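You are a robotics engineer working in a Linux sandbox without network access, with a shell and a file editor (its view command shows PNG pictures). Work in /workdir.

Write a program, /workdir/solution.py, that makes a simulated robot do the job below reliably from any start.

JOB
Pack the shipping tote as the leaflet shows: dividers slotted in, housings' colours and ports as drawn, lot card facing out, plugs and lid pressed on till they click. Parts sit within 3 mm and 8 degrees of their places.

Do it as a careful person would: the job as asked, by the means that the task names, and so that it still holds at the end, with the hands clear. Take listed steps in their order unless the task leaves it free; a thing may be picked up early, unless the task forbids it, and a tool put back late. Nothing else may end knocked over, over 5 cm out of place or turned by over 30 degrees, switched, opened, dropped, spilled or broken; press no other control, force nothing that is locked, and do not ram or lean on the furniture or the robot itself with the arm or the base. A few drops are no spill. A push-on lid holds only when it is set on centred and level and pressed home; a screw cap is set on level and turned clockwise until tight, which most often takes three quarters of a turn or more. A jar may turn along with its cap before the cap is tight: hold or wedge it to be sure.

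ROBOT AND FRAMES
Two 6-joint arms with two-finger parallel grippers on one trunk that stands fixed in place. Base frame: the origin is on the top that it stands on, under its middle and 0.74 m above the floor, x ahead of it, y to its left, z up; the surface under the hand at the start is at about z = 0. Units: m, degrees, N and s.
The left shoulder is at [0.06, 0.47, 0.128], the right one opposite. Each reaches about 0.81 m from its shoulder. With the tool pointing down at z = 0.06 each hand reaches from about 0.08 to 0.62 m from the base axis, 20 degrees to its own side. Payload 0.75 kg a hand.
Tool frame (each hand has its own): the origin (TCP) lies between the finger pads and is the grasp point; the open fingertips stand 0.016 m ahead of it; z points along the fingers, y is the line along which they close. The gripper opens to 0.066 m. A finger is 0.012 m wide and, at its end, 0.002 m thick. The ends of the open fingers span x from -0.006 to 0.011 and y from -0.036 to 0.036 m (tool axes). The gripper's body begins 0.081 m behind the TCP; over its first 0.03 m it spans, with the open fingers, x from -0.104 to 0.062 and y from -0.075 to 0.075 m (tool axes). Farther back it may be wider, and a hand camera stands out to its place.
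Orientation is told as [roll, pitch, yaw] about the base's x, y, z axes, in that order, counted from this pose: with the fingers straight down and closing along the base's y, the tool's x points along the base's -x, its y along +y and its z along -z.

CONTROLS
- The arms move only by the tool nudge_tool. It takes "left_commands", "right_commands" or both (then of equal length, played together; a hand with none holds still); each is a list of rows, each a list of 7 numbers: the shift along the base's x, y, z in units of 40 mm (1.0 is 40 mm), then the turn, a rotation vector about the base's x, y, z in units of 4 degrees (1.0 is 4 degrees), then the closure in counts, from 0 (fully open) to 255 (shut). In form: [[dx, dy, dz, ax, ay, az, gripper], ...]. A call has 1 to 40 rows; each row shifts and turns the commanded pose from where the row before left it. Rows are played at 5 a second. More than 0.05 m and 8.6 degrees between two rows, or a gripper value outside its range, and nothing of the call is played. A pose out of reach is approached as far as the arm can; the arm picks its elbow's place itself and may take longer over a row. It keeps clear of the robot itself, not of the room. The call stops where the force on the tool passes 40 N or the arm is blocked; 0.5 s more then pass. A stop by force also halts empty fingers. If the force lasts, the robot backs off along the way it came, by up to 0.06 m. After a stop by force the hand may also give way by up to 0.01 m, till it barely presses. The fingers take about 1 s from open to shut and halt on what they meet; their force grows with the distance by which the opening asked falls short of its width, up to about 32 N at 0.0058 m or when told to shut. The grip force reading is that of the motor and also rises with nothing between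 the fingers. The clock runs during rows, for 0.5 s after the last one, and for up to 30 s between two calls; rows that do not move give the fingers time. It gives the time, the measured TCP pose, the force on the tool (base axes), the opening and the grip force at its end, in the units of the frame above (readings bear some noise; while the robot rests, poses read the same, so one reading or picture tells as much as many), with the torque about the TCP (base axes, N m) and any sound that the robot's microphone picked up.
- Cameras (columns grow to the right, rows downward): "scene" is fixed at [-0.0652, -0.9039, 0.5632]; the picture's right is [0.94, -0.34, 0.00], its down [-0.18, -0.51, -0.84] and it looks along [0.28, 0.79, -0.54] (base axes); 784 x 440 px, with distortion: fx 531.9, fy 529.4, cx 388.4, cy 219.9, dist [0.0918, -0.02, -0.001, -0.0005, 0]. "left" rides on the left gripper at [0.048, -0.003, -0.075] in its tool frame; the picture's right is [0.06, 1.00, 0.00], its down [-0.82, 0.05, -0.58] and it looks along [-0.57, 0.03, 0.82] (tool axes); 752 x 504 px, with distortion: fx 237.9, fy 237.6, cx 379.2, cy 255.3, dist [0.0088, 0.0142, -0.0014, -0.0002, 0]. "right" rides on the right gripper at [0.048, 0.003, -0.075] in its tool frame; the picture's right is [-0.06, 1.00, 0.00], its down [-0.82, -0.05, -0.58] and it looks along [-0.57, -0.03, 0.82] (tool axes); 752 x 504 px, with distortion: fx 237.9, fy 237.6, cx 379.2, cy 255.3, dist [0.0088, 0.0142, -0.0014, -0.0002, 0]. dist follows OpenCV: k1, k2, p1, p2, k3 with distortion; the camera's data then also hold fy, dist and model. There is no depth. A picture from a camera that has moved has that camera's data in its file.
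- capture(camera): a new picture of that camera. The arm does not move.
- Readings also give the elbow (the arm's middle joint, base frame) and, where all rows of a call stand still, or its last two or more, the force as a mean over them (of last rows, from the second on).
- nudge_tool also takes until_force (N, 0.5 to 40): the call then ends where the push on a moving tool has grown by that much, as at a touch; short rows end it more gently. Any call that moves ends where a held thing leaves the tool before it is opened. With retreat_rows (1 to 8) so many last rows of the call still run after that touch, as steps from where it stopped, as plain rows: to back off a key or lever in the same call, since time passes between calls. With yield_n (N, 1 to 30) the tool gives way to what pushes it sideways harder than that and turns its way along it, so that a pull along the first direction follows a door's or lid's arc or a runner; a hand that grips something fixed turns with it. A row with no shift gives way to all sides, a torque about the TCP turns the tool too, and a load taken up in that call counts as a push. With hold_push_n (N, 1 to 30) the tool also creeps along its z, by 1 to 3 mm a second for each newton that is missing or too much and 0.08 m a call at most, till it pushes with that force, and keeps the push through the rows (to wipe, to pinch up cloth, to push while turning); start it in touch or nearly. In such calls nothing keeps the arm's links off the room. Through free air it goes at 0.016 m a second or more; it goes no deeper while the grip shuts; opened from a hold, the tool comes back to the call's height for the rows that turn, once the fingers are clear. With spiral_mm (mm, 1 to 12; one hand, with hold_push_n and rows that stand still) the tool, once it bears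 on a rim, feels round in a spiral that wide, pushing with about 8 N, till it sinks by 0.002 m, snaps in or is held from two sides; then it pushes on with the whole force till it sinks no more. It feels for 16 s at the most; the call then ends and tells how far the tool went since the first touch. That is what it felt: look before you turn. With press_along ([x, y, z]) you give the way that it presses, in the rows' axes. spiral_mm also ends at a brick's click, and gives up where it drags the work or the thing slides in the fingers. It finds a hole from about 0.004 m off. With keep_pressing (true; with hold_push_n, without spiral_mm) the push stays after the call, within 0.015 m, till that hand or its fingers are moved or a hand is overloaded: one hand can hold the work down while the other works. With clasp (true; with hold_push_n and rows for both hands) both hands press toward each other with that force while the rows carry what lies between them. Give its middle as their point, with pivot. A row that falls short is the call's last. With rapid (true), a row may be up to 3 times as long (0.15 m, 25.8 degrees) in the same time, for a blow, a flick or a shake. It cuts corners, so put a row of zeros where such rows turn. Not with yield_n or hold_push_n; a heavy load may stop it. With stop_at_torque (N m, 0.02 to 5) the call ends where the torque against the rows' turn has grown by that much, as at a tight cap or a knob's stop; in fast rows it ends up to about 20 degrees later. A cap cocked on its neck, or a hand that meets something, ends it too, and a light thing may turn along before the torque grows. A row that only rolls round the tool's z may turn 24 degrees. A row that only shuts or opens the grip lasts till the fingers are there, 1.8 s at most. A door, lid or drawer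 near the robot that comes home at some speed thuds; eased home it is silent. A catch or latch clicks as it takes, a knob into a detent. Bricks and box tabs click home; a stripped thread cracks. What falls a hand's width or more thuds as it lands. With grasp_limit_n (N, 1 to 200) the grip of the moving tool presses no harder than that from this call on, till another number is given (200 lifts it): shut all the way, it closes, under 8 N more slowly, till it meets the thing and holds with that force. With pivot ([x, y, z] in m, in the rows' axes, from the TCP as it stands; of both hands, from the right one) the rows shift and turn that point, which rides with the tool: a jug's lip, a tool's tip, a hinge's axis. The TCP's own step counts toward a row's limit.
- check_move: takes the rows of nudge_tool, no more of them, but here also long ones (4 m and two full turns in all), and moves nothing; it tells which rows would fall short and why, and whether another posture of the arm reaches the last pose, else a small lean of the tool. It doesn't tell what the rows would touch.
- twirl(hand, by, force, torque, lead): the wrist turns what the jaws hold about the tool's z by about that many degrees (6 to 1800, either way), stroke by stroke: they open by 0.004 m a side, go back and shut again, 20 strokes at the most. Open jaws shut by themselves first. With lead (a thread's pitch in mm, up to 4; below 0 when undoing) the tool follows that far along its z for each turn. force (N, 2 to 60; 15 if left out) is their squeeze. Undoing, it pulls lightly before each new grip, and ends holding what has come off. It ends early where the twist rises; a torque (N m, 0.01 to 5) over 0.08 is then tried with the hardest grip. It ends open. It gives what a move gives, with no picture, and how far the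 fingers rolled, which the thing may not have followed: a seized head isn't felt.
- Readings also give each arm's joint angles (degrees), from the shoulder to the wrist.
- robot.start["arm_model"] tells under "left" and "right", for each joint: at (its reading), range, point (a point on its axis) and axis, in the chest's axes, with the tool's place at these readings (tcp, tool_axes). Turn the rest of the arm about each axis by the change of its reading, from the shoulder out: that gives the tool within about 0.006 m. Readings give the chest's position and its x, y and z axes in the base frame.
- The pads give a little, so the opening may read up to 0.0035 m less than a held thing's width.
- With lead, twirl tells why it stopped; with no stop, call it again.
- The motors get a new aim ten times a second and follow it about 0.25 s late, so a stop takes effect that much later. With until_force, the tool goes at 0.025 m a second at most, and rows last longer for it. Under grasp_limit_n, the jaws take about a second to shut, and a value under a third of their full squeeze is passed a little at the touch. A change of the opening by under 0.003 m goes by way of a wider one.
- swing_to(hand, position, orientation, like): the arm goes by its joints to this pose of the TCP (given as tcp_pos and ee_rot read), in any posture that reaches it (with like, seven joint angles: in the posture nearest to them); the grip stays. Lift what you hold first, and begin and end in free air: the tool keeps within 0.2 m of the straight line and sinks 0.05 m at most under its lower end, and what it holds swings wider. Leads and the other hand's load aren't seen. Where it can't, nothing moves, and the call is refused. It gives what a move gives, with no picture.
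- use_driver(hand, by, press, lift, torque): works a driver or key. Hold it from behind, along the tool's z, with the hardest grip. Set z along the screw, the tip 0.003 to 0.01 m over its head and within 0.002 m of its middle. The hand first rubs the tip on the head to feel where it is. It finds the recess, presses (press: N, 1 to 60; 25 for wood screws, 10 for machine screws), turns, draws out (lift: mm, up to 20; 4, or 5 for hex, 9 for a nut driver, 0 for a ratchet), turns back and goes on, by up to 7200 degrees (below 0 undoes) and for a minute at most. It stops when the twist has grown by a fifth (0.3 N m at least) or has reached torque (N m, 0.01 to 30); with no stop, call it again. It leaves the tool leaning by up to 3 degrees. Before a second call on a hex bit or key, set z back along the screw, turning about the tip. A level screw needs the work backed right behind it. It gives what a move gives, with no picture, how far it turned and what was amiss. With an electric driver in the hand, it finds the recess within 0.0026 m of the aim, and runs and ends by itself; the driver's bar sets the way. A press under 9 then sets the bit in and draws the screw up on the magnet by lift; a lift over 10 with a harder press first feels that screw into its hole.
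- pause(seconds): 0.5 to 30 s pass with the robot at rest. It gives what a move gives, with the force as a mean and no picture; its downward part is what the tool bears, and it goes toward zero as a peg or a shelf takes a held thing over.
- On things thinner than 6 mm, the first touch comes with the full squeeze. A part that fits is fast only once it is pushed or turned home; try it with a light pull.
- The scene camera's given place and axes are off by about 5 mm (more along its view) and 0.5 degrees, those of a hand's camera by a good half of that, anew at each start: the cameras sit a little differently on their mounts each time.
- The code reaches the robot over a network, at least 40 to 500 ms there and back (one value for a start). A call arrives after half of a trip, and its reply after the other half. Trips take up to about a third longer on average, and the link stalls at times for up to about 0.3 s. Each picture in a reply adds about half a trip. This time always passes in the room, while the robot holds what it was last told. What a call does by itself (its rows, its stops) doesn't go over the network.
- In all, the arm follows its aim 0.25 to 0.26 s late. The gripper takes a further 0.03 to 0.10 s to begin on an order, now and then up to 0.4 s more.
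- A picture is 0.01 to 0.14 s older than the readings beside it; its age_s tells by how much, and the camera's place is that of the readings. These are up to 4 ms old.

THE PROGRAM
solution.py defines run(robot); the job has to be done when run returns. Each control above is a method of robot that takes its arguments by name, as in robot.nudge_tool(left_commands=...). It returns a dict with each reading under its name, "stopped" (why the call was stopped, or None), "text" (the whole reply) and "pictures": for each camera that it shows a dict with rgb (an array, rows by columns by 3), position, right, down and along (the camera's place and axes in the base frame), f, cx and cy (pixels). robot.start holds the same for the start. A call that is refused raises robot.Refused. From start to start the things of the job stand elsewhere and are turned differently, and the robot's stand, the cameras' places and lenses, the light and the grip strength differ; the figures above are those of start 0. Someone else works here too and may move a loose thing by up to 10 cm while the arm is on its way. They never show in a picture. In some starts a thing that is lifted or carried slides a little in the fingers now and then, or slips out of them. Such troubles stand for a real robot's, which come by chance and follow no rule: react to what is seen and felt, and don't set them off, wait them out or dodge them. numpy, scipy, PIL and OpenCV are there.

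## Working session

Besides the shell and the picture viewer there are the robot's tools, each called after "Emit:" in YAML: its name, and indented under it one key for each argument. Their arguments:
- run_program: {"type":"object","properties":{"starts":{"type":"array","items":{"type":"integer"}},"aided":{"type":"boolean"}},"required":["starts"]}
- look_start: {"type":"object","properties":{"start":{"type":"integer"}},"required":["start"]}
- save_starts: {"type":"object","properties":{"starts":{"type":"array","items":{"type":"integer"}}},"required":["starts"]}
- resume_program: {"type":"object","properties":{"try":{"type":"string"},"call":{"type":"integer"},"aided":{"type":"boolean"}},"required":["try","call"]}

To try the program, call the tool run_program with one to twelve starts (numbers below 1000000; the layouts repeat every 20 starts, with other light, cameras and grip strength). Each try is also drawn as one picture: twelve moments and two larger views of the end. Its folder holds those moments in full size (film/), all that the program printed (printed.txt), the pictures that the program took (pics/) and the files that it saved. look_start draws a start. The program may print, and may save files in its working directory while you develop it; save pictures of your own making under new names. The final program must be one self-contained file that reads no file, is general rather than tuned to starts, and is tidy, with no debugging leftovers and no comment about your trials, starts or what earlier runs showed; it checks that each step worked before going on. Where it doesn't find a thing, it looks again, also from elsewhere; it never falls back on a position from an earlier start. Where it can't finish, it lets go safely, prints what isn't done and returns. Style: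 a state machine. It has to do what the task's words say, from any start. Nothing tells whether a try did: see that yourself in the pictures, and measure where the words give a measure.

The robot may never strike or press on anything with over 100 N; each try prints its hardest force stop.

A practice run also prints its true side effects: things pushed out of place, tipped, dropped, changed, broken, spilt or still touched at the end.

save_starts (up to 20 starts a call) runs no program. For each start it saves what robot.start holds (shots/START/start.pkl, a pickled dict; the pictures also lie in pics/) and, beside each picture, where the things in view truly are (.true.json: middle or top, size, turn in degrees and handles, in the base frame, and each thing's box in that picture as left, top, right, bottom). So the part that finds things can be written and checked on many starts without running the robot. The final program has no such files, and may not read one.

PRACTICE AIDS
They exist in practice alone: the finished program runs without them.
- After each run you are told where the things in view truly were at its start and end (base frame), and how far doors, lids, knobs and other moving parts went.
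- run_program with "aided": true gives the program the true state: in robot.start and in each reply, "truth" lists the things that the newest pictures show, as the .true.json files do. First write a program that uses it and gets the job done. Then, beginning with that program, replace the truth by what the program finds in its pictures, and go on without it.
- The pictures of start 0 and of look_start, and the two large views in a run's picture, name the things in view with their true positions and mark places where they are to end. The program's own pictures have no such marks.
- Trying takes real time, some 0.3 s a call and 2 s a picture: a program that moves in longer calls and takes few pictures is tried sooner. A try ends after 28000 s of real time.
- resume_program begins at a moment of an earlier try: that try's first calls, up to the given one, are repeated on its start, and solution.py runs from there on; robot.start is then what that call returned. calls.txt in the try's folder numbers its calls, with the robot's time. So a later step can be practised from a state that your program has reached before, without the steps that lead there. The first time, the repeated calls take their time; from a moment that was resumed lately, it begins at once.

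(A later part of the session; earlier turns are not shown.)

```bash
cd /workdir; cat src/10_geometry.py src/20_shapes.py
```

```text
"""Packs the shipping tote as its leaflet shows.

The arms' readings are off by millimetres and degrees, so every part is measured
with the hand cameras by fitting a model of its edges, and the arms calibrate
themselves on the tote. A state machine (Packer) then takes the leaflet's steps
in their order: find the part, pick it, line it up, set it in, check it.
Lengths are in metres and angles in radians; poses are 4 x 4 matrices.
"""
from dataclasses import dataclass
from enum import Enum, auto
from itertools import product

import cv2
import numpy as np
from scipy.spatial.transform import Rotation

MM = 0.001
DEG = np.pi / 180


# ------------------------------------------------------------------ geometry

def frame(rotation=np.eye(3), origin=(0, 0, 0)):
    pose = np.eye(4)
    pose[:3, :3], pose[:3, 3] = rotation, origin
    return pose


def shift(x=0.0, y=0.0, z=0.0):
    return frame(origin=(x, y, z))


def turn_x(angle):
    c, s = np.cos(angle), np.sin(angle)
    return frame([[1, 0, 0], [0, c, -s], [0, s, c]])


def turn_y(angle):
    c, s = np.cos(angle), np.sin(angle)
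    return frame([[c, 0, s], [0, 1, 0], [-s, 0, c]])


def turn_z(angle):
    c, s = np.cos(angle), np.sin(angle)
    return frame([[c, -s, 0], [s, c, 0], [0, 0, 1]])


def inverse(pose):
    return frame(pose[:3, :3].T, -pose[:3, :3].T @ pose[:3, 3])


def apply(pose, points):
    return np.asarray(points) @ pose[:3, :3].T + pose[:3, 3]


def motion(steps):
    """The pose(s) for six-vector(s) of a shift and a rotation vector."""
    steps = np.array(steps, float)
    poses = np.zeros(steps.shape[:-1] + (4, 4))
    poses[..., :3, :3] = Rotation.from_rotvec(steps[..., 3:]).as_matrix()
    poses[..., :3, 3], poses[..., 3, 3] = steps[..., :3], 1
    return poses


def as_step(pose):
    return np.r_[pose[:3, 3], Rotation.from_matrix(pose[:3, :3]).as_rotvec()]


def difference(goal, pose):
    """The shift and the turn, in base axes, that take pose to goal."""
    return as_step(frame(goal[:3, :3] @ pose[:3, :3].T, goal[:3, 3] - pose[:3, 3]))


def adjoint(pose):
    """Tells a small motion given in the pose's own axes in its parent's axes."""
    rotation = pose[:3, :3]
    lever = np.cross(pose[:3, 3], rotation.T).T
    return np.block([[rotation, lever], [np.zeros((3, 3)), rotation]])


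def spread(mm, degrees):
    """A pose's covariance from its standard deviations."""
    return np.diag(np.r_[np.ones(3) * mm * MM, np.ones(3) * degrees * DEG] ** 2)


def length(vectors):
    return np.linalg.norm(vectors, axis=-1)


def unit(vectors):
    return vectors / np.maximum(length(vectors), 1e-12)[..., None]


def wrap(angle):
    return (angle + np.pi) % (2 * np.pi) - np.pi


def heading(pose):
    return np.arctan2(pose[1, 0], pose[0, 0])


def standing(x, y, yaw=0.0, z=0.0):
    return shift(x, y, z) @ turn_z(yaw)


def raised(pose, height):
    return shift(z=height) @ pose


def turned_about(pose, point, rotation_vector):
    return shift(*point) @ motion(np.r_[0, 0, 0, rotation_vector]) @ shift(*-point) @ pose


# ---------------------------------------------------------------- kinematics

UPPER_ARM, FOREARM, HAND, ELBOW_OFFSET = 0.30585, 0.3, 0.1997, 11.227 * DEG
DOWNWARD = turn_y(np.pi)


def links(shoulder, q):
    """The frames after each of the six joints, and that of the tool."""
    waist = shift(*shoulder) @ turn_z(q[0])
    upper = waist @ turn_y(q[1] + ELBOW_OFFSET)
    elbow = upper @ shift(z=UPPER_ARM) @ turn_y(q[2] - ELBOW_OFFSET)
    roll = elbow @ shift(z=FOREARM) @ turn_z(q[3])
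    pitch = roll @ turn_y(q[4])
    flange = pitch @ turn_z(q[5])
    return waist, upper, elbow, roll, pitch, flange, flange @ shift(z=HAND)


def forward(shoulder, q):
    return links(shoulder, q)[-1]


def jacobian(shoulder, q, point=(0, 0, 0)):
    """How a point of the tool moves and turns, in base axes, with each joint."""
    frames = links(shoulder, q)
    axes = np.array([f[:3, k] for f, k in zip(frames, (2, 1, 1, 2, 1, 2))])
    levers = apply(frames[-1], point) - np.array([f[:3, 3] for f in frames[:6]])
    return np.vstack([np.cross(axes, levers).T, axes.T])


def backward(shoulder, pose):
    """Joint angles for a tool pose; the arm is straight if it is out of reach."""
    wrist = pose[:3, 3] - HAND * pose[:3, 2] - shoulder
    cosine = (wrist @ wrist - UPPER_ARM ** 2 - FOREARM ** 2) / (2 * UPPER_ARM * FOREARM)
    bend = np.arccos(np.clip(cosine, -1, 1))
    waist = np.arctan2(wrist[1], wrist[0])
    lean = (np.arctan2(length(wrist[:2]), wrist[2])
            - np.arctan2(FOREARM * np.sin(bend), UPPER_ARM + FOREARM * np.cos(bend)))
    rest = (turn_z(waist) @ turn_y(lean + bend))[:3, :3].T @ pose[:3, :3]
    return np.array([waist, lean - ELBOW_OFFSET, bend + ELBOW_OFFSET,
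                     np.arctan2(rest[1, 2], rest[0, 2]), np.arccos(np.clip(rest[2, 2], -1, 1)),
                     np.arctan2(rest[2, 1], -rest[2, 0])])


# -------------------------------------------------------------------- shapes

TABLE, NEUTRAL, WHITE, RED, ORANGE, PURPLE, YELLOW, BLUE, WOOD, DARK, GREEN, ANY = (
    1 << bit for bit in range(12))

# One point of an edge: where it is, the way the edge runs, the normals and depths of
# the faces that meet there, the colours on its inner side and those that must not be
# on its outer side, and whether the inner side is lighter (1) or darker (-1).
EDGE = np.dtype([("at", float, 3), ("run", float, 3), ("face", float, (2, 3)),
                 ("depth", float, 2), ("inner", int), ("not_outer", int),
                 ("lighter", float), ("painted", bool)])
UP = np.array([0.0, 0.0, 1.0])


def edge_points(at, run, face, side, depth, inner, not_outer, lighter, painted):
    points = np.zeros(len(at), EDGE)
    points["at"], points["run"], points["depth"] = at, run, depth
    points["face"][:, 0], points["face"][:, 1] = face, side
    points["inner"], points["not_outer"] = inner, not_outer
    points["lighter"], points["painted"] = lighter, painted
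    return points


def line(start, end, face, side, depth=(1, 1), inner=ANY, not_outer=0, lighter=0,
         painted=False):
    start, end = np.array(start, float), np.array(end, float)
    count = max(int(length(end - start) / MM), 3)
    at = np.linspace(start, end, count)[1:-1]
    return edge_points(at, unit(end - start), face, side, depth, inner, not_outer, lighter,
                       painted)


def circle(x, y, z, radius, depth=(1, 1), inner=ANY, not_outer=0, lighter=0, painted=False):
    """A level circle, given in millimetres."""
    angles = np.linspace(0, 2 * np.pi, int(14 * radius), endpoint=False)
    out = np.c_[np.cos(angles), np.sin(angles), 0 * angles]
    return edge_points(((x, y, z) + radius * out) * MM, np.cross(UP, out), UP, out, depth,
                       inner, not_outer, lighter, painted)


class Block:
    """A box along the axes, given by its ranges in millimetres."""

    def __init__(self, x, y, z):
        self.low, self.high = np.sort(np.array([x, y, z], float)).T * MM
        self.middle, self.half = (self.low + self.high) / 2, (self.high - self.low) / 2
        self.corners = np.array(list(product(*zip(self.low, self.high))))

    def borders(self):
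        """Each of the twelve edges as its two ends and its two faces' normals."""
        axes = np.eye(3)
        for (i, j), a, b in product(((2, 0), (2, 1), (0, 1)), (1, -1), (1, -1)):
            face, side = a * axes[i], b * axes[j]
            middle = self.middle + (face + side) * self.half
            reach = np.cross(face, side) * self.half
            yield middle - reach, middle + reach, face, side

    def edges(self, colour, outlined=True):
        return np.concatenate([
            line(start, end, face, side, (2 * abs(side) @ self.half, 2 * abs(face) @ self.half),
                 colour, colour * outlined, lighter=face[2] > 0)
            for start, end, face, side in self.borders()])

    def mouth(self, lighter, painted=True):
        """The upper edges of a hollow of this size."""
        return np.concatenate([
            line(start, end, face, side if painted else -side, (1, 1 if painted else 0),
                 lighter=lighter, painted=painted)
            for start, end, face, side in self.borders() if face[2] > 0])

    def distance(self, points):
        beyond = abs(points - self.middle) - self.half
        return length(np.maximum(beyond, 0)) + np.minimum(beyond.max(-1), 0)

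    def hides(self, points, eye, margin):
        """Whether it stands between each point and the eye."""
        way = eye - points
        way = np.where(abs(way) < 1e-9, 1e-9, way)
        a, b = (self.low - margin - points) / way, (self.high + margin - points) / way
        enter, leave = np.minimum(a, b).max(-1), np.maximum(a, b).min(-1)
        return (enter < leave) & (enter > 0) & (enter < 1)


@dataclass(eq=False)
class Shape:
    """A kind of thing. Its origin is the middle of its underside."""
    name: str
    colour: int
    body: Block
    edges: np.ndarray
    solids: list


def plate(name, long, thick, high):
    body = Block((-long / 2, long / 2), (-thick / 2, thick / 2), (0, high))
    return Shape(name, WHITE, body, body.edges(WHITE), [body])


def housing(name, colour):
    body = Block((-30, 30), (-14, 14), (0, 22))
    port = [circle(PORT_X / MM, 0, 22, 4.25, lighter=-1, painted=True)]
    return Shape(name, colour, body, np.concatenate([body.edges(colour)] + port), [body])


def tote():
    body = Block((-116, 116), (-68, 68), (0, 50))
    holder = Block((-36, 36), (-85.8, -68), (0, 20))
    walls = [Block((112 * s, 116 * s), (-68, 68), (0, 50)) for s in (1, -1)]
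    walls += [Block((-116, 116), (64 * s, 68 * s), (0, 50)) for s in (1, -1)]
    edges = [body.edges(NEUTRAL), holder.edges(YELLOW),
             Block((-112.2, 112.2), (-64.2, 64.2), (9, 50)).mouth(lighter=-1),
             Block((-30.9, 30.9), (-82.1, -78.3), (2, 20)).mouth(lighter=-1)]
    edges += [Block((x - 30.5, x + 30.5), (y - 14.5, y + 14.5), (4, 9)).mouth(-1, painted=False)
              for x in (-76, 0, 76) for y in (-33, 33)]
    floor = Block((-112, 112), (-64, 64), (0, 4))
    return Shape("tote", NEUTRAL, body, np.concatenate(edges), walls + [holder, floor])


def plug():
    body = Block((-6.5, 6.5), (-6.5, 6.5), (5, 21))
    edges = [circle(0, 0, 21, 6.5, (0.013, 0.012), RED, RED, lighter=1),
             circle(0, 0, 8, 7.5, inner=RED, not_outer=RED, painted=True)]
    return Shape("plug", RED, body, np.concatenate(edges), [body])


def lid():
    body = Block((-116, 116), (-68, 68), (8, 11))
    handle = Block((-30, 30), (-7, 7), (11, 28))
    return Shape("lid", BLUE, body, body.edges(BLUE), [body, handle])


PORT_X = -0.012
TOTE, PLUG, LID = tote(), plug(), lid()
LONG_DIVIDER = plate("long divider", 222, 3, 32)
SHORT_DIVIDER = plate("short divider", 126, 3, 32)
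CARD = plate("lot card", 60, 2, 40)
PURPLE_HOUSING = housing("purple housing", PURPLE)
ORANGE_HOUSING = housing("orange housing", ORANGE)

FINGERTIP = np.array([3.8, 0, 16]) * MM


def finger_edges(opening):
    """The straight parts of the fingers' outlines, in tool axes."""
    parts = []
    for s in (1, -1):
        for start, end, side in (((8, 0, 16), (-0.5, 0, 16), (0, -s, 0)),
                                 ((-2.7, 0.4, 11), (-24.2, 6.47, -48), (0, -s, 0)),
                                 ((9.5, 3.2, 13), (15.34, 15.94, -16), (1, 0, 0))):
            ends = (np.array([start, end]) * MM + (0, opening / 2, 0)) * (1, s, 1)
            parts.append(line(*ends, -UP, side, inner=DARK, lighter=-1, painted=True))
    return np.concatenate(parts)


def finger_hulls(opening):
    """Convex sets of points that enclose the fingers, in tool axes."""
    wedge = list(product((-1.5, 9), (0, 2), [16])) + list(product((-28, 23), (5, 33), [-55]))
    knuckle = [(x, y, z) for y in (4, 26) for x, z in
               ((30, -44), (31, -60), (20, -75), (0, -90), (-30, -90), (-30, -55))]
    return [(np.array(hull) * MM + (0, opening / 2, 0)) * (1, s, 1)
            for hull in (wedge, knuckle) for s in (1, -1)]
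```

```bash
cd /workdir; cat src/30_vision.py src/40_calibration.py
```

```text
# -------------------------------------------------------------------- vision

OPPONENT = np.float32([[0.3, 0.59, 0.11], [0.7, -0.7, 0], [0.35, 0.35, -0.7]]).T


@dataclass
class Fit:
    """A shape found in a picture, with the share and number of edge points that agree."""
    pose: np.ndarray
    covariance: np.ndarray
    share: float = 0.0
    count: int = 0

    def good(self, share=0.55, count=12):
        return self.share >= share and self.count >= count


class View:
    """A picture of a hand camera, with its colours classed and the camera's pose."""

    def __init__(self, picture, pose, table_colour=(125, 143, 117)):
        self.focal = np.array([picture["f"], picture.get("fy", picture["f"])])
        self.centre = np.array([picture["cx"], picture["cy"]])
        self.distortion = np.array(picture.get("dist", np.zeros(5)), float)
        self.pose = pose
        rgb = np.asarray(picture["rgb"], np.float32)
        self.size = np.array(rgb.shape[1::-1])
        self.free = np.ones(rgb.shape[:2], np.uint8)
        self.image = cv2.GaussianBlur(rgb, (0, 0), 0.6) @ OPPONENT
        self.table_colour = np.array(table_colour, np.float32)
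        self.classes = self._classify(cv2.GaussianBlur(rgb, (0, 0), 0.9) + 4)

    def _classify(self, rgb):
        """Colour classes as bits, with the table's green as the white balance."""
        red, blue = np.log(rgb[..., 0] / rgb[..., 1]), np.log(rgb[..., 2] / rgb[..., 1])
        table = (abs(red + 0.15) < 0.1) & (abs(blue + 0.22) < 0.11) & (rgb[..., 1] > 70)
        if table.mean() > 0.03:
            self.table_colour = np.median(rgb[table][::7], axis=0)
        red -= np.log(self.table_colour[0] / self.table_colour[1]) + 0.15
        blue -= np.log(self.table_colour[2] / self.table_colour[1]) + 0.22
        light = rgb.max(axis=2) / self.table_colour[1]
        lit = light > 0.22
        table = (red + blue < -0.24) & (abs(red + 0.15) < 0.15) & (blue < -0.1) & lit
        neutral = ((abs(red) < 0.19) & (abs(blue + 0.04) < 0.21) | ~lit) & ~table
        tests = {
            TABLE: table,
            NEUTRAL: neutral,
            WHITE: neutral & (red - blue > 0.06) & (light > 0.5),
            RED: (red > 0.4) & (blue < 0.02) & (blue > -0.2 - 0.3 * red) & lit,
            ORANGE: (red > 0.41) & (blue < -0.6) & (blue < -0.2 - 0.5 * red) & lit,
            PURPLE: (red > 0.0) & (blue > 0.2) & lit,
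            YELLOW: (abs(red - 0.25) < 0.16) & (blue < -0.62) & lit,
            BLUE: (red < -0.17) & (blue > 0.2) & lit,
            WOOD: (abs(red - 0.25) < 0.2) & (abs(blue + 0.4) < 0.22) & lit,
            DARK: light < 0.55,
            GREEN: (red < -0.35) & (blue < 0) & lit,
        }
        classes = np.full(light.shape, ANY, np.uint16)
        for bit, test in tests.items():
            classes[test] |= bit
        return classes

    @property
    def eye(self):
        return self.pose[:3, 3]

    def project(self, points):
        """Pixels of points in the base frame; far outside if they are out of sight."""
        seen = (points - self.eye) @ self.pose[:3, :3]
        flat = seen[..., :2] / np.maximum(seen[..., 2:], 0.002)
        x, y = np.clip(flat[..., 0], -2, 2), np.clip(flat[..., 1], -2, 2)
        k1, k2, p1, p2, k3 = self.distortion
        r = np.minimum(x * x + y * y, 4)
        skew = np.stack([2 * p1 * x * y + p2 * (r + 2 * x * x),
                         p1 * (r + 2 * y * y) + 2 * p2 * x * y], axis=-1)
        radial = 1 + r * (k1 + r * (k2 + r * k3))
        return (flat * radial[..., None] + skew) * self.focal + self.centre

    def locate(self, pixels, height):
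        """Where the rays through pixels come down to a height."""
        flat = (np.array(pixels, float).reshape(-1, 1, 2) - self.centre) / self.focal
        flat = cv2.undistortPoints(flat, np.eye(3), self.distortion).reshape(-1, 2)
        rays = np.c_[flat, np.ones(len(flat))] @ self.pose[:3, :3].T
        return self.eye + rays * ((height - self.eye[2]) / np.minimum(rays[:, 2], -1e-3))[:, None]

    def cover(self, points, margin=4):
        """Marks the convex hull of points in the base frame as hidden."""
        if ((points - self.eye) @ self.pose[:3, 2]).max() > 0.01:
            hull = cv2.convexHull(np.clip(self.project(points), -9000, 9000).astype(np.int32))
            cv2.fillConvexPoly(self.free, hull, 0)
            cv2.polylines(self.free, [hull], True, 0, 2 * margin)

    def _at(self, image, pixels):
        index = np.clip(np.rint(pixels), 0, self.size - 1).astype(int)
        return image[index[..., 1], index[..., 0]]

    def shows(self, pixels, border=4):
        inside = ((pixels > border) & (pixels < self.size - 1 - border)).all(-1)
        return inside & (self._at(self.free, pixels) > 0)

    def share(self, points, colour):
        """The share of the points in sight that have a colour; 0 if few are in sight."""
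        pixels = self.project(points)
        shown = self.shows(pixels)
        if shown.mean() < 0.25:
            return 0.0
        return float((self._at(self.classes, pixels[shown]) & colour > 0).mean())

    def blobs(self, colour, least):
        """The pixels of each patch of a colour."""
        mask = (self.classes & colour > 0).astype(np.uint8) & self.free
        count, labels, stats, _ = cv2.connectedComponentsWithStats(mask)
        for label in range(1, count):
            left, top, width, height, area = stats[label]
            if area >= least:
                patch = labels[top:top + height, left:left + width] == label
                yield np.argwhere(patch)[:, ::-1] + (left, top)

    def search(self, block, colour, pose, covariance, rim=0.006, rounds=7):
        """The pose near a guess at which a block's outline best encloses a colour."""
        votes = np.where(self.classes & colour > 0, 1.0, -1.0) * self.free
        sums = np.pad(np.cumsum(votes, axis=1), ((1, 1), (1, 0)))
        random = np.random.default_rng(0)
        root = np.linalg.cholesky(covariance + 1e-12 * np.eye(6))
        draws = random.normal(size=(500, 6))
        for _ in range(rounds):
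            poses = pose @ motion(draws @ root.T)
            inside = self._enclosed(sums, block, 0, poses)
            score = 1.7 * inside - 0.7 * self._enclosed(sums, block, rim, poses)
            score -= 0.002 * abs(score).max() * (draws ** 2).sum(1)
            best = draws[np.argsort(-score)[:20]]
            scatter = np.linalg.cholesky(np.cov(best.T) + 1e-5 * np.eye(6))
            parents = best[random.integers(8, size=150)]
            draws = np.vstack([best[:4], parents + random.normal(size=(150, 6)) @ scatter.T * 0.8])
        return pose @ motion(root @ best[0])

    def _enclosed(self, sums, block, grown, poses):
        """Sums the votes within a block's outline for many poses, along that outline."""
        start, end, face, side = (np.array(part) for part in zip(*block.borders()))
        start, end = (p + grown * np.sign(p - block.middle) * (1, 1, 0) for p in (start, end))
        rotations, origins = poses[:, :3, :3], poses[:, :3, 3]
        toward = np.einsum("kji,kj->ki", rotations, self.eye - origins)[:, None] - start
        sense = 1.0 * ((toward * side).sum(-1) > 0) - ((toward * face).sum(-1) > 0)
        which, border = np.nonzero(sense)
        points = np.linspace(start, end, 13, axis=1)[border] @ rotations[which].transpose(0, 2, 1)
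        pixels = self.project(points + origins[which, None])
        rows = np.clip(pixels[..., 1], 0, self.size[1] - 1)
        middle = (pixels[:, 1:] + pixels[:, :-1]) / 2 + (0.5, 1)
        index = np.rint(np.clip(middle, 0, self.size + (0, 1))).astype(int)
        parts = (sums[index[..., 1], index[..., 0]] * np.diff(rows)).sum(1)
        return np.bincount(which, parts * sense[which, border], len(poses))

    def _visible(self, edges, pose, screens):
        """The edge points in sight, about 5 pixels apart, and the way out at each."""
        toward = apply(inverse(pose), self.eye) - edges["at"]
        distance = length(toward)
        keep = np.arange(len(edges)) % np.clip(np.rint(distance / 0.05), 1, 4) == 0
        edges, toward, distance = edges[keep], toward[keep], distance[keep]
        facing = np.einsum("nfi,ni->nf", edges["face"], toward) / distance[:, None]
        breadth = facing * edges["depth"] * self.focal[0] / distance[:, None]
        plain, away = breadth > 1.8, (facing < 0) | (breadth < 0.3) & (edges["depth"] > 0)
        outline = plain.any(1) & away.any(1) & ~edges["painted"]
        crease = plain.all(1) & (edges["lighter"] != 0) & ~edges["painted"]
        face, side = edges["face"][:, 0], edges["face"][:, 1]
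        outward = side + face * (1.0 * outline - crease)[:, None]
        edges["not_outer"][crease] = 0
        edges["lighter"][outline & (edges["not_outer"] > 0)] = 0
        points = apply(pose, edges["at"])
        keep = outline | crease | edges["painted"] & (facing[:, 0] > 0.2)
        keep &= self.shows(self.project(points))
        for place, block in screens:
            into = inverse(pose if place is None else place)
            keep[keep] = ~block.hides(apply(into, points[keep]), apply(into, self.eye), 1.2 * MM)
        return edges[keep], outward[keep]

    def _match(self, edges, pixels, normals, reach):
        """How far along its normal each edge point is seen, and whether it is seen."""
        pace = 0.5 if reach.max() < 8 else 1.0
        steps = np.arange(-np.ceil(reach.max()) - 3, np.ceil(reach.max()) + 3.1, pace)
        grid = pixels[:, None] + steps[:, None] * normals[:, None]
        along = normals[:, None, ::-1] * (1.3, -1.3)
        colours = sum(cv2.remap(self.image, (grid + k * along).astype(np.float32), None,
                                cv2.INTER_CUBIC, borderMode=cv2.BORDER_REPLICATE)
                      for k in (-1, 0, 1)) / 3
        slope = np.gradient(colours, pace, axis=1)
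        lighter = edges["lighter"][:, None]
        strength = np.where(lighter == 0, length(slope), -lighter * slope[..., 0])
        classes, gap = self._at(self.classes, grid), int(2 / pace)
        inner = np.roll(classes & edges["inner"][:, None] > 0, gap // 2, axis=1)
        inner |= np.roll(inner, gap // 2, axis=1) | np.roll(inner, gap, axis=1)
        outer = np.roll(classes & edges["not_outer"][:, None] == 0, -gap, axis=1)
        before, after = np.roll(strength, 1, axis=1), np.roll(strength, -1, axis=1)
        peaks = (strength >= before) & (strength > after) & (strength > 2.2) & inner
        peaks &= (abs(steps) <= reach[:, None]) & self.shows(grid, 2)
        score = (peaks * strength / (abs(strength) + 8) * (0.3 + outer)
                 * np.exp(-(steps / reach[:, None]) ** 2))
        at = np.arange(len(edges)), score.argmax(1)
        bulge = np.minimum(before[at] - 2 * strength[at] + after[at], -1e-6)
        between = np.clip(0.5 * (before[at] - after[at]) / bulge, -1, 1)
        return steps[at[1]] + pace * between, score[at] > 0

    def fit(self, edges, guess, covariance, screens=(), start=None, reach=12.0):
        """The pose at which edges lie on those of the picture, given a guess's covariance.

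        Screens are (pose, block) pairs that may hide edges; those with no pose
        belong to the thing itself. Reach is how far to seek, in pixels.
        """
        pose = guess if start is None else start
        prior = np.linalg.inv(covariance)
        for limit in [r for r in (reach, reach * 0.7, reach * 0.45, reach * 0.3) if r > 3] + [3, 2.2]:
            seen, outward = self._visible(edges, pose, screens)
            if len(seen) < 5:
                return Fit(pose, covariance)
            at = seen["at"]
            pixels = self.project(apply(pose, at))
            rates = np.stack([self.project(apply(pose, at + 1e-5 * axis)) - pixels
                              for axis in np.eye(3)], axis=-1) / 1e-5
            normals = unit(np.einsum("nij,nj->ni", rates, seen["run"]))[:, ::-1] * (1, -1)
            normals *= np.sign(np.einsum("ni,nij,nj->n", normals, rates, outward))[:, None]
            pull = np.einsum("ni,nij->nj", normals, rates)
            slopes = np.c_[pull, np.cross(at, pull)]
            doubt = np.sqrt(((slopes @ covariance) * slopes).sum(1))
            gaps, found = self._match(seen, pixels, normals, np.minimum(2.2 + 3 * doubt, limit))
            drawn, step = as_step(inverse(guess) @ pose), np.zeros(6)
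            trust = 1 / (0.3 ** 2 * (1.5 + found.sum() / 40))
            for scale in np.linspace(limit / 2, limit / 4.5, 6):
                weights = trust * found / (1 + ((gaps - slopes @ step) / scale) ** 2) ** 2
                information = prior + slopes.T @ (weights[:, None] * slopes)
                step = np.linalg.solve(information, slopes.T @ (weights * gaps) - prior @ drawn)
            pose = pose @ motion(step)
        agree = found & (abs(gaps - slopes @ step) < 1.1)
        return Fit(pose, np.linalg.inv(information), agree.mean(), int(agree.sum()))


# --------------------------------------------------------------- calibration

class Calibration:
    """A Kalman filter over both arms' errors and the tote's pose.

    An arm's errors are its joints' offsets and sag, the place and lean of its foot, the
    seat of its hand, and a rest for each joint that changes as the arm moves.
    """
    DOUBT = np.r_[np.array([1.5, 0.7, 0.7, 3.5, 2.5, 2.5, 0.6, 0.6]) * DEG,
                  np.array([3.5, 3.5, 1.5]) * MM, np.array([0.25, 0.25, 0.01]) * DEG,
                  np.full(3, 0.7 * MM), np.full(3, 0.25 * DEG),
                  np.array([0.05, 0.06, 0.08, 0.15, 0.15, 0.12]) * DEG]
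    SIZE = len(DOUBT)

    def __init__(self, shoulders):
        self.shoulders = shoulders
        self.slots = {name: slice(6 + k * self.SIZE, 6 + (k + 1) * self.SIZE)
                      for k, name in enumerate(shoulders)}
        self.errors = np.zeros(6 + 2 * self.SIZE)
        self.covariance = np.diag(np.r_[np.zeros(6), self.DOUBT, self.DOUBT] ** 2)
        self.postures = {}
        self.tote = None

    def tool(self, name, q, errors=None):
        """Where the tool truly is at these joint readings."""
        e = self.errors[self.slots[name]] if errors is None else errors
        upper, fore = np.sin(q[1] + ELBOW_OFFSET), np.sin(q[1] + q[2])
        sag = [0, e[6] * (0.6 * upper + 0.4 * fore - 0.7), e[7] * (fore - 1), 0, 0, 0]
        return (shift(*self.shoulders[name]) @ motion(e[8:14])
                @ forward((0, 0, 0), q + e[:6] + sag + e[20:]) @ motion(e[14:20]))

    def _slopes(self, name, q, pose):
        """How a thing at this pose seems to move, in its own axes, with each error."""
        errors, tool = self.errors[self.slots[name]], self.tool(name, q)
        rates = [as_step(inverse(tool) @ self.tool(name, q, errors + 1e-6 * one)) / 1e-6
                 for one in np.eye(self.SIZE)]
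        slopes = np.zeros((6, len(self.errors)))
        slopes[:, self.slots[name]] = -adjoint(inverse(pose) @ tool) @ np.transpose(rates)
        return slopes

    def doubt(self, name, q, pose):
        """The covariance that the arm's errors add to a thing seen at this pose."""
        slopes = self._slopes(name, q, pose)
        return slopes @ self.covariance @ slopes.T

    def arm_moved(self, name, q):
        """Forgets the changing rest of the errors, the more the farther the arm went."""
        way = length((q - self.postures.get(name, q)) * (1, 1, 1, 1, 1, 0.3))
        kept = np.exp(-way / (40 * DEG) - 0.01)
        rest = np.arange(self.slots[name].stop - 6, self.slots[name].stop)
        self.errors[rest] *= kept
        self.covariance[rest] *= kept
        self.covariance[:, rest] *= kept
        self.covariance[rest, rest] += (1 - kept ** 2) * self.DOUBT[-6:] ** 2
        self.postures[name] = q

    def tote_may_have_moved(self, mm, degrees):
        self.covariance[:6, :6] += spread((mm, mm, 0), (0, 0, degrees))

    def tote_doubt(self, name, q):
        """How the tote's pose as seen by a hand hangs on the errors, and its covariance."""
        slopes = self._slopes(name, q, self.tote)
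        slopes[:, :6] = np.eye(6)
        return slopes, slopes @ self.covariance @ slopes.T + spread(0.03, 0.02)

    def learn(self, slopes, doubt, fit):
        gain = self.covariance @ slopes.T @ np.linalg.inv(doubt)
        self.errors += gain @ as_step(inverse(self.tote) @ fit.pose)
        self.covariance -= gain @ (doubt - fit.covariance) @ gain.T
        self.covariance = (self.covariance + self.covariance.T) / 2
        self.tote = self.tote @ motion(self.errors[:6])
        self.errors[:6] = 0
```

```bash
cd /workdir; cat dev/t1.py dev/data.py mont.py
```

```text
import data,pickle,time
from data import caps,true,tpose,mont,gam
from core import *
from kin import SH
MT=pickle.load(open('mounts.pkl','rb'))
def mount_of(c,h):
    nom=inverse(c['tool'])@c['C']
    v=View(c['pic'],np.eye(4));g=inverse(nom)
    A=adjoint(nom);cov=A@spread(2.5,.2)@A.T
    f=v.fit(finger_edges(c['w']),g,cov,reach=25);return inverse(f.pose),f
def process(s):
    C=caps(f'005_start{s}');cal=Calibration(SH);mt={};out=[]
    for h,i in[('left',4),('right',9)]:
        mt[h],f=mount_of(C[i],h);print(s,h,round(f.share,2),f.count,as_step(mt[h]@inverse(MT[s,h]))*[1e3,1e3,1e3,57,57,57])
    cal.tote=tpose([t for c in C for t in true(c,'shipping tote')][0],.009);cal.tote_may_have_moved(10,3)
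    first={'left':18,'right':[i for i,c in enumerate(C) if c['h']=='right'][5]}
    order=[18,first['right']]+list(range(19,len(C)))+list(range(10,18));rep=[]
    for i in order:
        c=C[i];h=c['h'];q=backward(SH[h],c['tool']);cal.arm_moved(h,q);tool=cal.tool(h,q)
        v=View(c['pic'],tool@mt[h])
        for H in finger_hulls(c['w']): v.cover(apply(tool,H))
        sl,d=cal.tote_doubt(h,q);st=None
        if i==first[h]: st=v.search(TOTE.body,NEUTRAL,cal.tote,d,rim=.012)
        f=v.fit(TOTE.edges,cal.tote,d,[(None,b) for b in TOTE.solids],start=st)
        if f.good(.6,40):
            e=as_step(inverse(tool)@cal.tote@inverse(f.pose)@tool);cal.learn(sl,d,f);rep.append('%d:%.2f/%.1f/%.2f'%(i,f.share,length(e[:3])*1e3,length(e[3:])*57))
        elif f.count>10: rep.append('%d:BAD%.2f'%(i,f.share))
        v.pose=cal.tool(h,q)@mt[h];c['v']=v;c['q']=q;c['i']=i;out.append(c)
    print(' '.join(rep));print(as_step(inverse(tpose([t for c in C for t in true(c,'shipping tote')][0],.009))@cal.tote)*[1e3,1e3,1e3,57,57,57])
    return cal,out
if __name__=='__main__':
    for s in [1,6,8,13,17]:
        t=time.time();process(s);print(time.time()-t)
import sys; sys.path.insert(0,'/workdir/dev'); sys.path.insert(0,'/workdir')
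from kin import *
import pickle,cv2
from mont import mont
np.set_printoptions(precision=2,suppress=True,linewidth=200)
def caps(run):
    L=pickle.load(open(f'/workdir/runs/{run}/log.pkl','rb'))
    out=[]
    for l in L:
        if l[0]=='cap' and l[1]!='scene':
            h=l[1];p=l[2]['pictures'][h]
            out.append(dict(h=h,rgb=p['rgb'],pic=p,r=l[3],truth=l[2].get('truth'),C=T(np.c_[p['right'],p['down'],p['along']],p['position']),tool=pread(h,l[3]),w=l[3][h+'_width']))
    return out
def bgr(c): return np.ascontiguousarray(c['rgb'][:,:,::-1])
def proj(pic,X):
    z=np.maximum(X[...,2],1e-4);x=X[...,0]/z;y=X[...,1]/z;k1,k2,p1,p2,k3=pic['dist'];r=np.minimum(x*x+y*y,6)
    g=1+r*(k1+r*(k2+r*k3))
    return np.stack([pic['f']*(x*g+2*p1*x*y+p2*(r+2*x*x))+pic['cx'],pic['fy']*(y*g+p1*(r+2*y*y)+2*p2*x*y)+pic['cy']],-1)
def rays(pic,uv):
    K=np.array([[pic['f'],0,pic['cx']],[0,pic['fy'],pic['cy']],[0,0,1]])
    n=cv2.undistortPointsIter(np.array(uv,float).reshape(-1,1,2),K,np.array(pic['dist'],float),None,None,(3,30,1e-8)).reshape(-1,2)
    return np.c_[n,np.ones(len(n))]
def ap(M,P): return np.asarray(P)@M[:3,:3].T+M[:3,3]
inv=np.linalg.inv
def ex(v): return T(Rot.from_rotvec(v[3:]).as_matrix(),v[:3])
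def lg(M): return np.r_[M[:3,3],Rot.from_matrix(M[:3,:3]).as_rotvec()]
def rect(cx,cy,z,a,b):
    P=[(cx-a,cy-b,z),(cx+a,cy-b,z),(cx+a,cy+b,z),(cx-a,cy+b,z)]
    return [(P[i],P[(i+1)%4]) for i in range(4)]
def draw(im,pic,M,segs,col=(0,255,255),s=1):
    for a,b in segs:
        X=ap(M,np.linspace(a,b,30));X=X[X[:,2]>0.01]
        if len(X)>1: cv2.polylines(im,[np.round(((proj(pic,X)+.5)*s-.5)*16).astype(np.int32)],False,col,1,cv2.LINE_AA,4)
def gam(a,g=0.6): return (255*(a/255.)**g).astype(np.uint8)
def true(c,name): return [t for t in c['truth'] if t['name']==name]
def tpose(t,dy=0): 
    R=rz(np.radians(t['yaw']));return T(R,np.array([*t['centre'][:2],t['foot_top_z'][0]])+R[:,1]*dy)
from scipy.optimize import least_squares
def profile(img,uv,n,half,along=(-1.5,0,1.5),step=0.5):
    s=np.arange(-half,half+1e-6,step);t=np.c_[-n[:,1],n[:,0]];out=0
    for a in along:
        G=(uv[:,None]+a*t[:,None]+s[None,:,None]*n[:,None]).astype(np.float32)
        out=out+cv2.remap(img,G[...,0],G[...,1],cv2.INTER_CUBIC,borderMode=cv2.BORDER_REPLICATE)
    return s,out/len(along)
def peak(s,g,w=None):
    k=np.argmax((g if w is None else g*w)[:,1:-1]*((g[:,1:-1]>=g[:,:-2])&(g[:,1:-1]>=g[:,2:])),1)+1;i=np.arange(len(g))
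    a,b,c=g[i,k-1],g[i,k],g[i,k+1];den=a-2*b+c
    ok=(b>=a)&(b>=c)&(den<0)
    return s[k]+np.where(ok,0.5*(a-c)/np.where(ok,den,-1),0)*(s[1]-s[0]),np.where(ok,b,0)
def nominal(h):
    m=1 if h=='left' else -1
    return ex(np.r_[.0476,-.0029*m,-.0756,NOMR[h]])
NOMR={}
def ortho(c,M,o,ux,uy,nx,ny,res):
    """picture resampled on a plane; M: model->camera"""
    X=np.array(o,float)+(np.arange(nx)*res)[None,:,None]*np.array(ux)+(np.arange(ny)*res)[:,None,None]*np.array(uy)
    G=proj(c['pic'],ap(M,X)).astype(np.float32)
    return cv2.remap(bgr(c),G[...,0],G[...,1],cv2.INTER_CUBIC)
def grid(im,x0,y0,sx,sy,res,step=10):
    im=im.copy()
    for k in range(-400,400,step):
        u=int(round((k*1e-3-x0)*sx/res));v=int(round((k*1e-3-y0)*sy/res))
        if 0<=u<im.shape[1]: im[::6,u]=(0,255,255);cv2.putText(im,str(k),(u+2,12),0,.4,(0,255,255))
        if 0<=v<im.shape[0]: im[v,::6]=(0,255,255);cv2.putText(im,str(k),(2,v-2),0,.4,(0,255,255))
    return im
import cv2,numpy as np,sys
def mont(files,cols,out,scale=1.0,labels=None):
    ims=[cv2.imread(f) if isinstance(f,str) else f for f in files]
    ims=[cv2.resize(i,None,fx=scale,fy=scale,interpolation=cv2.INTER_AREA if scale<1 else cv2.INTER_CUBIC) for i in ims]
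    h=max(i.shape[0] for i in ims);w=max(i.shape[1] for i in ims)
    rows=(len(ims)+cols-1)//cols
    M=np.zeros((rows*h,cols*w,3),np.uint8)
    for k,i in enumerate(ims):
        i=i.copy()
        if labels: cv2.putText(i,str(labels[k]),(5,18),0,0.6,(0,255,255),2)
        M[(k//cols)*h:(k//cols)*h+i.shape[0],(k%cols)*w:(k%cols)*w+i.shape[1]]=i
    cv2.imwrite(out,M)
```

View /workdir/start0/pics/000_scene.png

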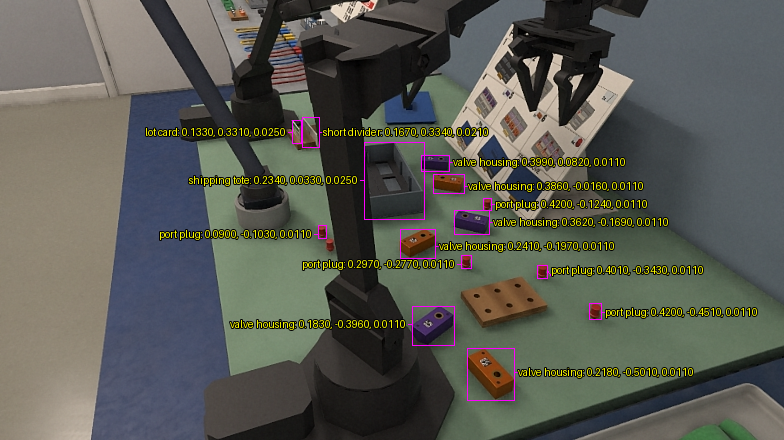

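View /workdir/start0/pics/000_left.png

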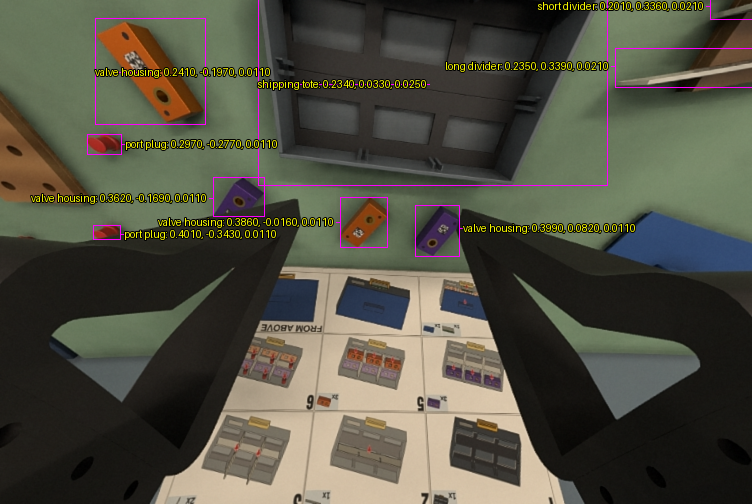

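```bash
cd /workdir; cat dev/kin.py; ls shots/0 shots/0/pics; cat shots/0/pics/*scene*.true.json | head -c 3000; ls runs/005_start0 | head; du -sh runs
```

```text
import numpy as np
from scipy.spatial.transform import Rotation as Rot
DOWN=np.diag([-1.,1,-1])
UPPER,BEND,FORE,HAND=0.30585,np.radians(11.227),0.3,0.1997
SH={'left':np.array([0.06,0.47,0.128]),'right':np.array([0.06,-0.47,0.128])}
def rz(a):
    c,s=np.cos(a),np.sin(a); return np.array([[c,-s,0],[s,c,0],[0,0,1.]])
def ry(a):
    c,s=np.cos(a),np.sin(a); return np.array([[c,0,s],[0,1.,0],[-s,0,c]])
def rpy(r,p,y): return Rot.from_euler('xyz',[r,p,y],degrees=True).as_matrix()@DOWN
def T(R,p):
    M=np.eye(4);M[:3,:3]=R;M[:3,3]=p;return M
def fk(h,q):
    A=rz(q[0]); F=A@ry(q[1]+q[2]); R=F@rz(q[3])@ry(q[4])@rz(q[5])
    return T(R,SH[h]+(A@ry(q[1]+BEND))[:,2]*UPPER+F[:,2]*FORE+R[:,2]*HAND)
def ik(h,M):
    w=M[:3,3]-M[:3,2]*HAND-SH[h]
    q1=np.arctan2(w[1],w[0]); r=np.hypot(w[0],w[1]); d=np.linalg.norm(w)
    c=(d*d-UPPER**2-FORE**2)/(2*UPPER*FORE)
    if abs(c)>1: return None
    e=np.arccos(c); q2=np.arctan2(r,w[2])-np.arctan2(FORE*np.sin(e),UPPER+FORE*c)-BEND; q3=e+BEND
    W=(rz(q1)@ry(q2+q3)).T@M[:3,:3]
    return np.array([q1,q2,q3,np.arctan2(W[1,2],W[0,2]),np.arccos(np.clip(W[2,2],-1,1)),np.arctan2(W[2,1],-W[2,0])])
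def qread(h,r):
    q=np.radians(np.array(r[h+'_joint angles'])[[0,1,3,4,5,6]])
    return q*np.array([-1,1,1,-1,1,-1]) if h=='left' else q
def pread(h,r): return T(rpy(*r[h+'_ee_rot']),r[h+'_tcp_pos'])
def jac(h,q):
    M=fk(h,q);J=np.zeros((6,6))
    for i in range(6):
        d=np.zeros(6);d[i]=1e-6;N=fk(h,q+d)
        J[:3,i]=(N[:3,3]-M[:3,3])/1e-6;J[3:,i]=Rot.from_matrix(N[:3,:3]@M[:3,:3].T).as_rotvec()/1e-6
    return J
class Rig:
    def __init__(s,robot):
        s.robot=robot;s.r=robot.start;s.cmd={h:pread(h,s.r) for h in SH};s.g={h:0 for h in SH};s.log=[('start',robot.start)]
    def path(s,h,Ms,**k):
        rows=[];c=s.cmd[h]
        for M in Ms:
            d=M[:3,3]-c[:3,3];w=Rot.from_matrix(M[:3,:3]@c[:3,:3].T).as_rotvec(degrees=True)
            n=int(max(1,np.ceil(np.linalg.norm(d)/0.035),np.ceil(np.linalg.norm(w)/8)))
            rows+=[[float(x) for x in list(d/n/0.04)+list(w/n/4)+[s.g[h]]]]*n;c=M
        for i in range(0,len(rows),40):
            s.r=s.robot.nudge_tool(**{h+'_commands':rows[i:i+40]},**k)
            if s.r['stopped']: print('stopped',s.r['stopped'])
        s.cmd[h]=c;s.log.append(('move',h,c,s.r));return s.r
    def go(s,h,p,e,**k): return s.path(h,[T(rpy(*e),p)],**k)
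    def hold(s,h,n=1): return s.path(h,[s.cmd[h]]*n)
    def cap(s,c):
        r=s.robot.capture(camera=c);s.log.append(('cap',c,r,s.r));return r
    def save(s):
        import pickle;pickle.dump(s.log,open('log.pkl','wb'))
shots/0:
pics
start.pkl

shots/0/pics:
000_left.json
000_left.png
000_left.true.json
000_right.json
000_right.png
000_right.true.json
000_scene.json
000_scene.png
000_scene.true.json
{"time_s": 0.0, "things": [{"name": "shipping tote", "centre": [0.234, 0.033, 0.025], "size": [0.232, 0.154, 0.05], "yaw": -97.0, "tilt": 0, "foot_top_z": [0.0, 0.05], "box": [364, 142, 424, 219]}, {"name": "long divider", "centre": [0.235, 0.339, 0.021], "size": [0.222, 0.003, 0.032], "yaw": -86.0, "tilt": 0, "foot_top_z": [0.005, 0.037]}, {"name": "short divider", "centre": [0.201, 0.336, 0.021], "size": [0.126, 0.003, 0.032], "yaw": -86.0, "tilt": 0, "foot_top_z": [0.005, 0.037]}, {"name": "short divider", "centre": [0.167, 0.334, 0.021], "size": [0.126, 0.003, 0.032], "yaw": -86.0, "tilt": 0, "foot_top_z": [0.005, 0.037], "box": [302, 117, 319, 147]}, {"name": "lot card", "centre": [0.133, 0.331, 0.025], "size": [0.06, 0.002, 0.04], "yaw": -86.0, "tilt": 0, "foot_top_z": [0.005, 0.045], "box": [292, 120, 301, 143]}, {"name": "valve housing", "centre": [0.399, 0.082, 0.011], "size": [0.06, 0.028, 0.022], "yaw": 151.0, "tilt": 0, "foot_top_z": [0.0, 0.022], "box": [421, 155, 449, 171]}, {"name": "valve housing", "centre": [0.183, -0.396, 0.011], "size": [0.06, 0.028, 0.022], "yaw": -156.0, "tilt": 0, "foot_top_z": [0.0, 0.022], "box": [412, 306, 454, 345]}, {"name": "valve housing", "centre": [0.362, -0.169, 0.011], "size": [0.06, 0.028, 0.022], "yaw": -44.0, "tilt": 0, "foot_top_z": [0.0, 0.022], "box": [454, 210, 489, 234]}, {"name": "valve housing", "centre": [0.218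, -0.501, 0.011], "size": [0.06, 0.028, 0.022], "yaw": 100.0, "tilt": 0, "foot_top_z": [0.0, 0.022], "box": [467, 348, 514, 400]}, {"name": "valve housing", "centre": [0.386, -0.016, 0.011], "size": [0.06, 0.028, 0.022], "yaw": -40.0, "tilt": 0, "foot_top_z": [0.0, 0.022], "box": [433, 174, 464, 193]}, {"name": "valve housing", "centre": [0.241, -0.197, 0.011], "size": [0.06, 0.028, 0.022], "yaw": -161.0, "tilt": 0, "foot_top_z": [0.0, 0.022], "box": [400, 229, 435, 258]}, {"name": "port plug", "centre": [0.09, -0.103, 0.011], "size": [0.015, 0.015, 0.021], "yaw": -152.0, "tilt": 0, "foot_top_z": [0.0, 0.021], "box": [318, 225, 326, 238]}, {"name": "port plug", "centre": [0.297, -0.277, 0.011], "size": [0.015, 0.015, 0.021], "yaw": -121.0, "tilt": 0, "foot_top_z": [0.0, 0.021], "box": [461, 255, 471, 268]}, {"name": "port plug", "centre": [0.401, -0.343, 0.011], "size": [0.015, 0.015, 0.021], "yaw": 80.0, "tilt": 0, "foot_top_z": [0.0, 0.021], "box": [537, 265, 547, 278]}, {"name": "port plug", "centre": [0.42, -0.124, 0.011], "size": [0.015, 0.015, 0.021], "yaw": 31.0, "tilt": 0, "foot_top_z": [0.0, 0.021], "box": [483, 198, 491, 210]}, {"name": "port plug", "centre": [0.42, -0.451, 0.011], "size": [0.015, 0.015, 0.021], "yaw": 146.0, "tilt": 0, "foot_top_z": [0.0, 0.021], "box": [589, 303, 601, 319]}]}calls.txt
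film
film.png
log.pkl
pics
printed.txt
solution.py
649M	runs
```

```bash
cd /workdir/dev; cat > m1.py <<'E'
from data import *
import sys
s=int(sys.argv[1]);C=caps(f'005_start{s}');idx=[int(a) for a in sys.argv[4:]] or range(len(C))
print(len(C))
mont([gam(bgr(C[i]),.75) for i in idx],int(sys.argv[2]),'/workdir/v/m.png',float(sys.argv[3]),list(idx))
E
python3 m1.py 0 8 0.27 $(seq 10 17) $(seq 35 70) 2>&1 | tail -1 || true; python3 -c "
from data import *
for s in [0,1,6,8,13,17]: print(s,len(caps(f'005_start{s}')))"
```

```text
IndexError: list index out of range
0 58
1 52
6 61
8 54
13 57
17 52
```

```bash
cd /workdir/dev; python3 m1.py 0 7 0.29 $(seq 10 57)
```

```text
58
```

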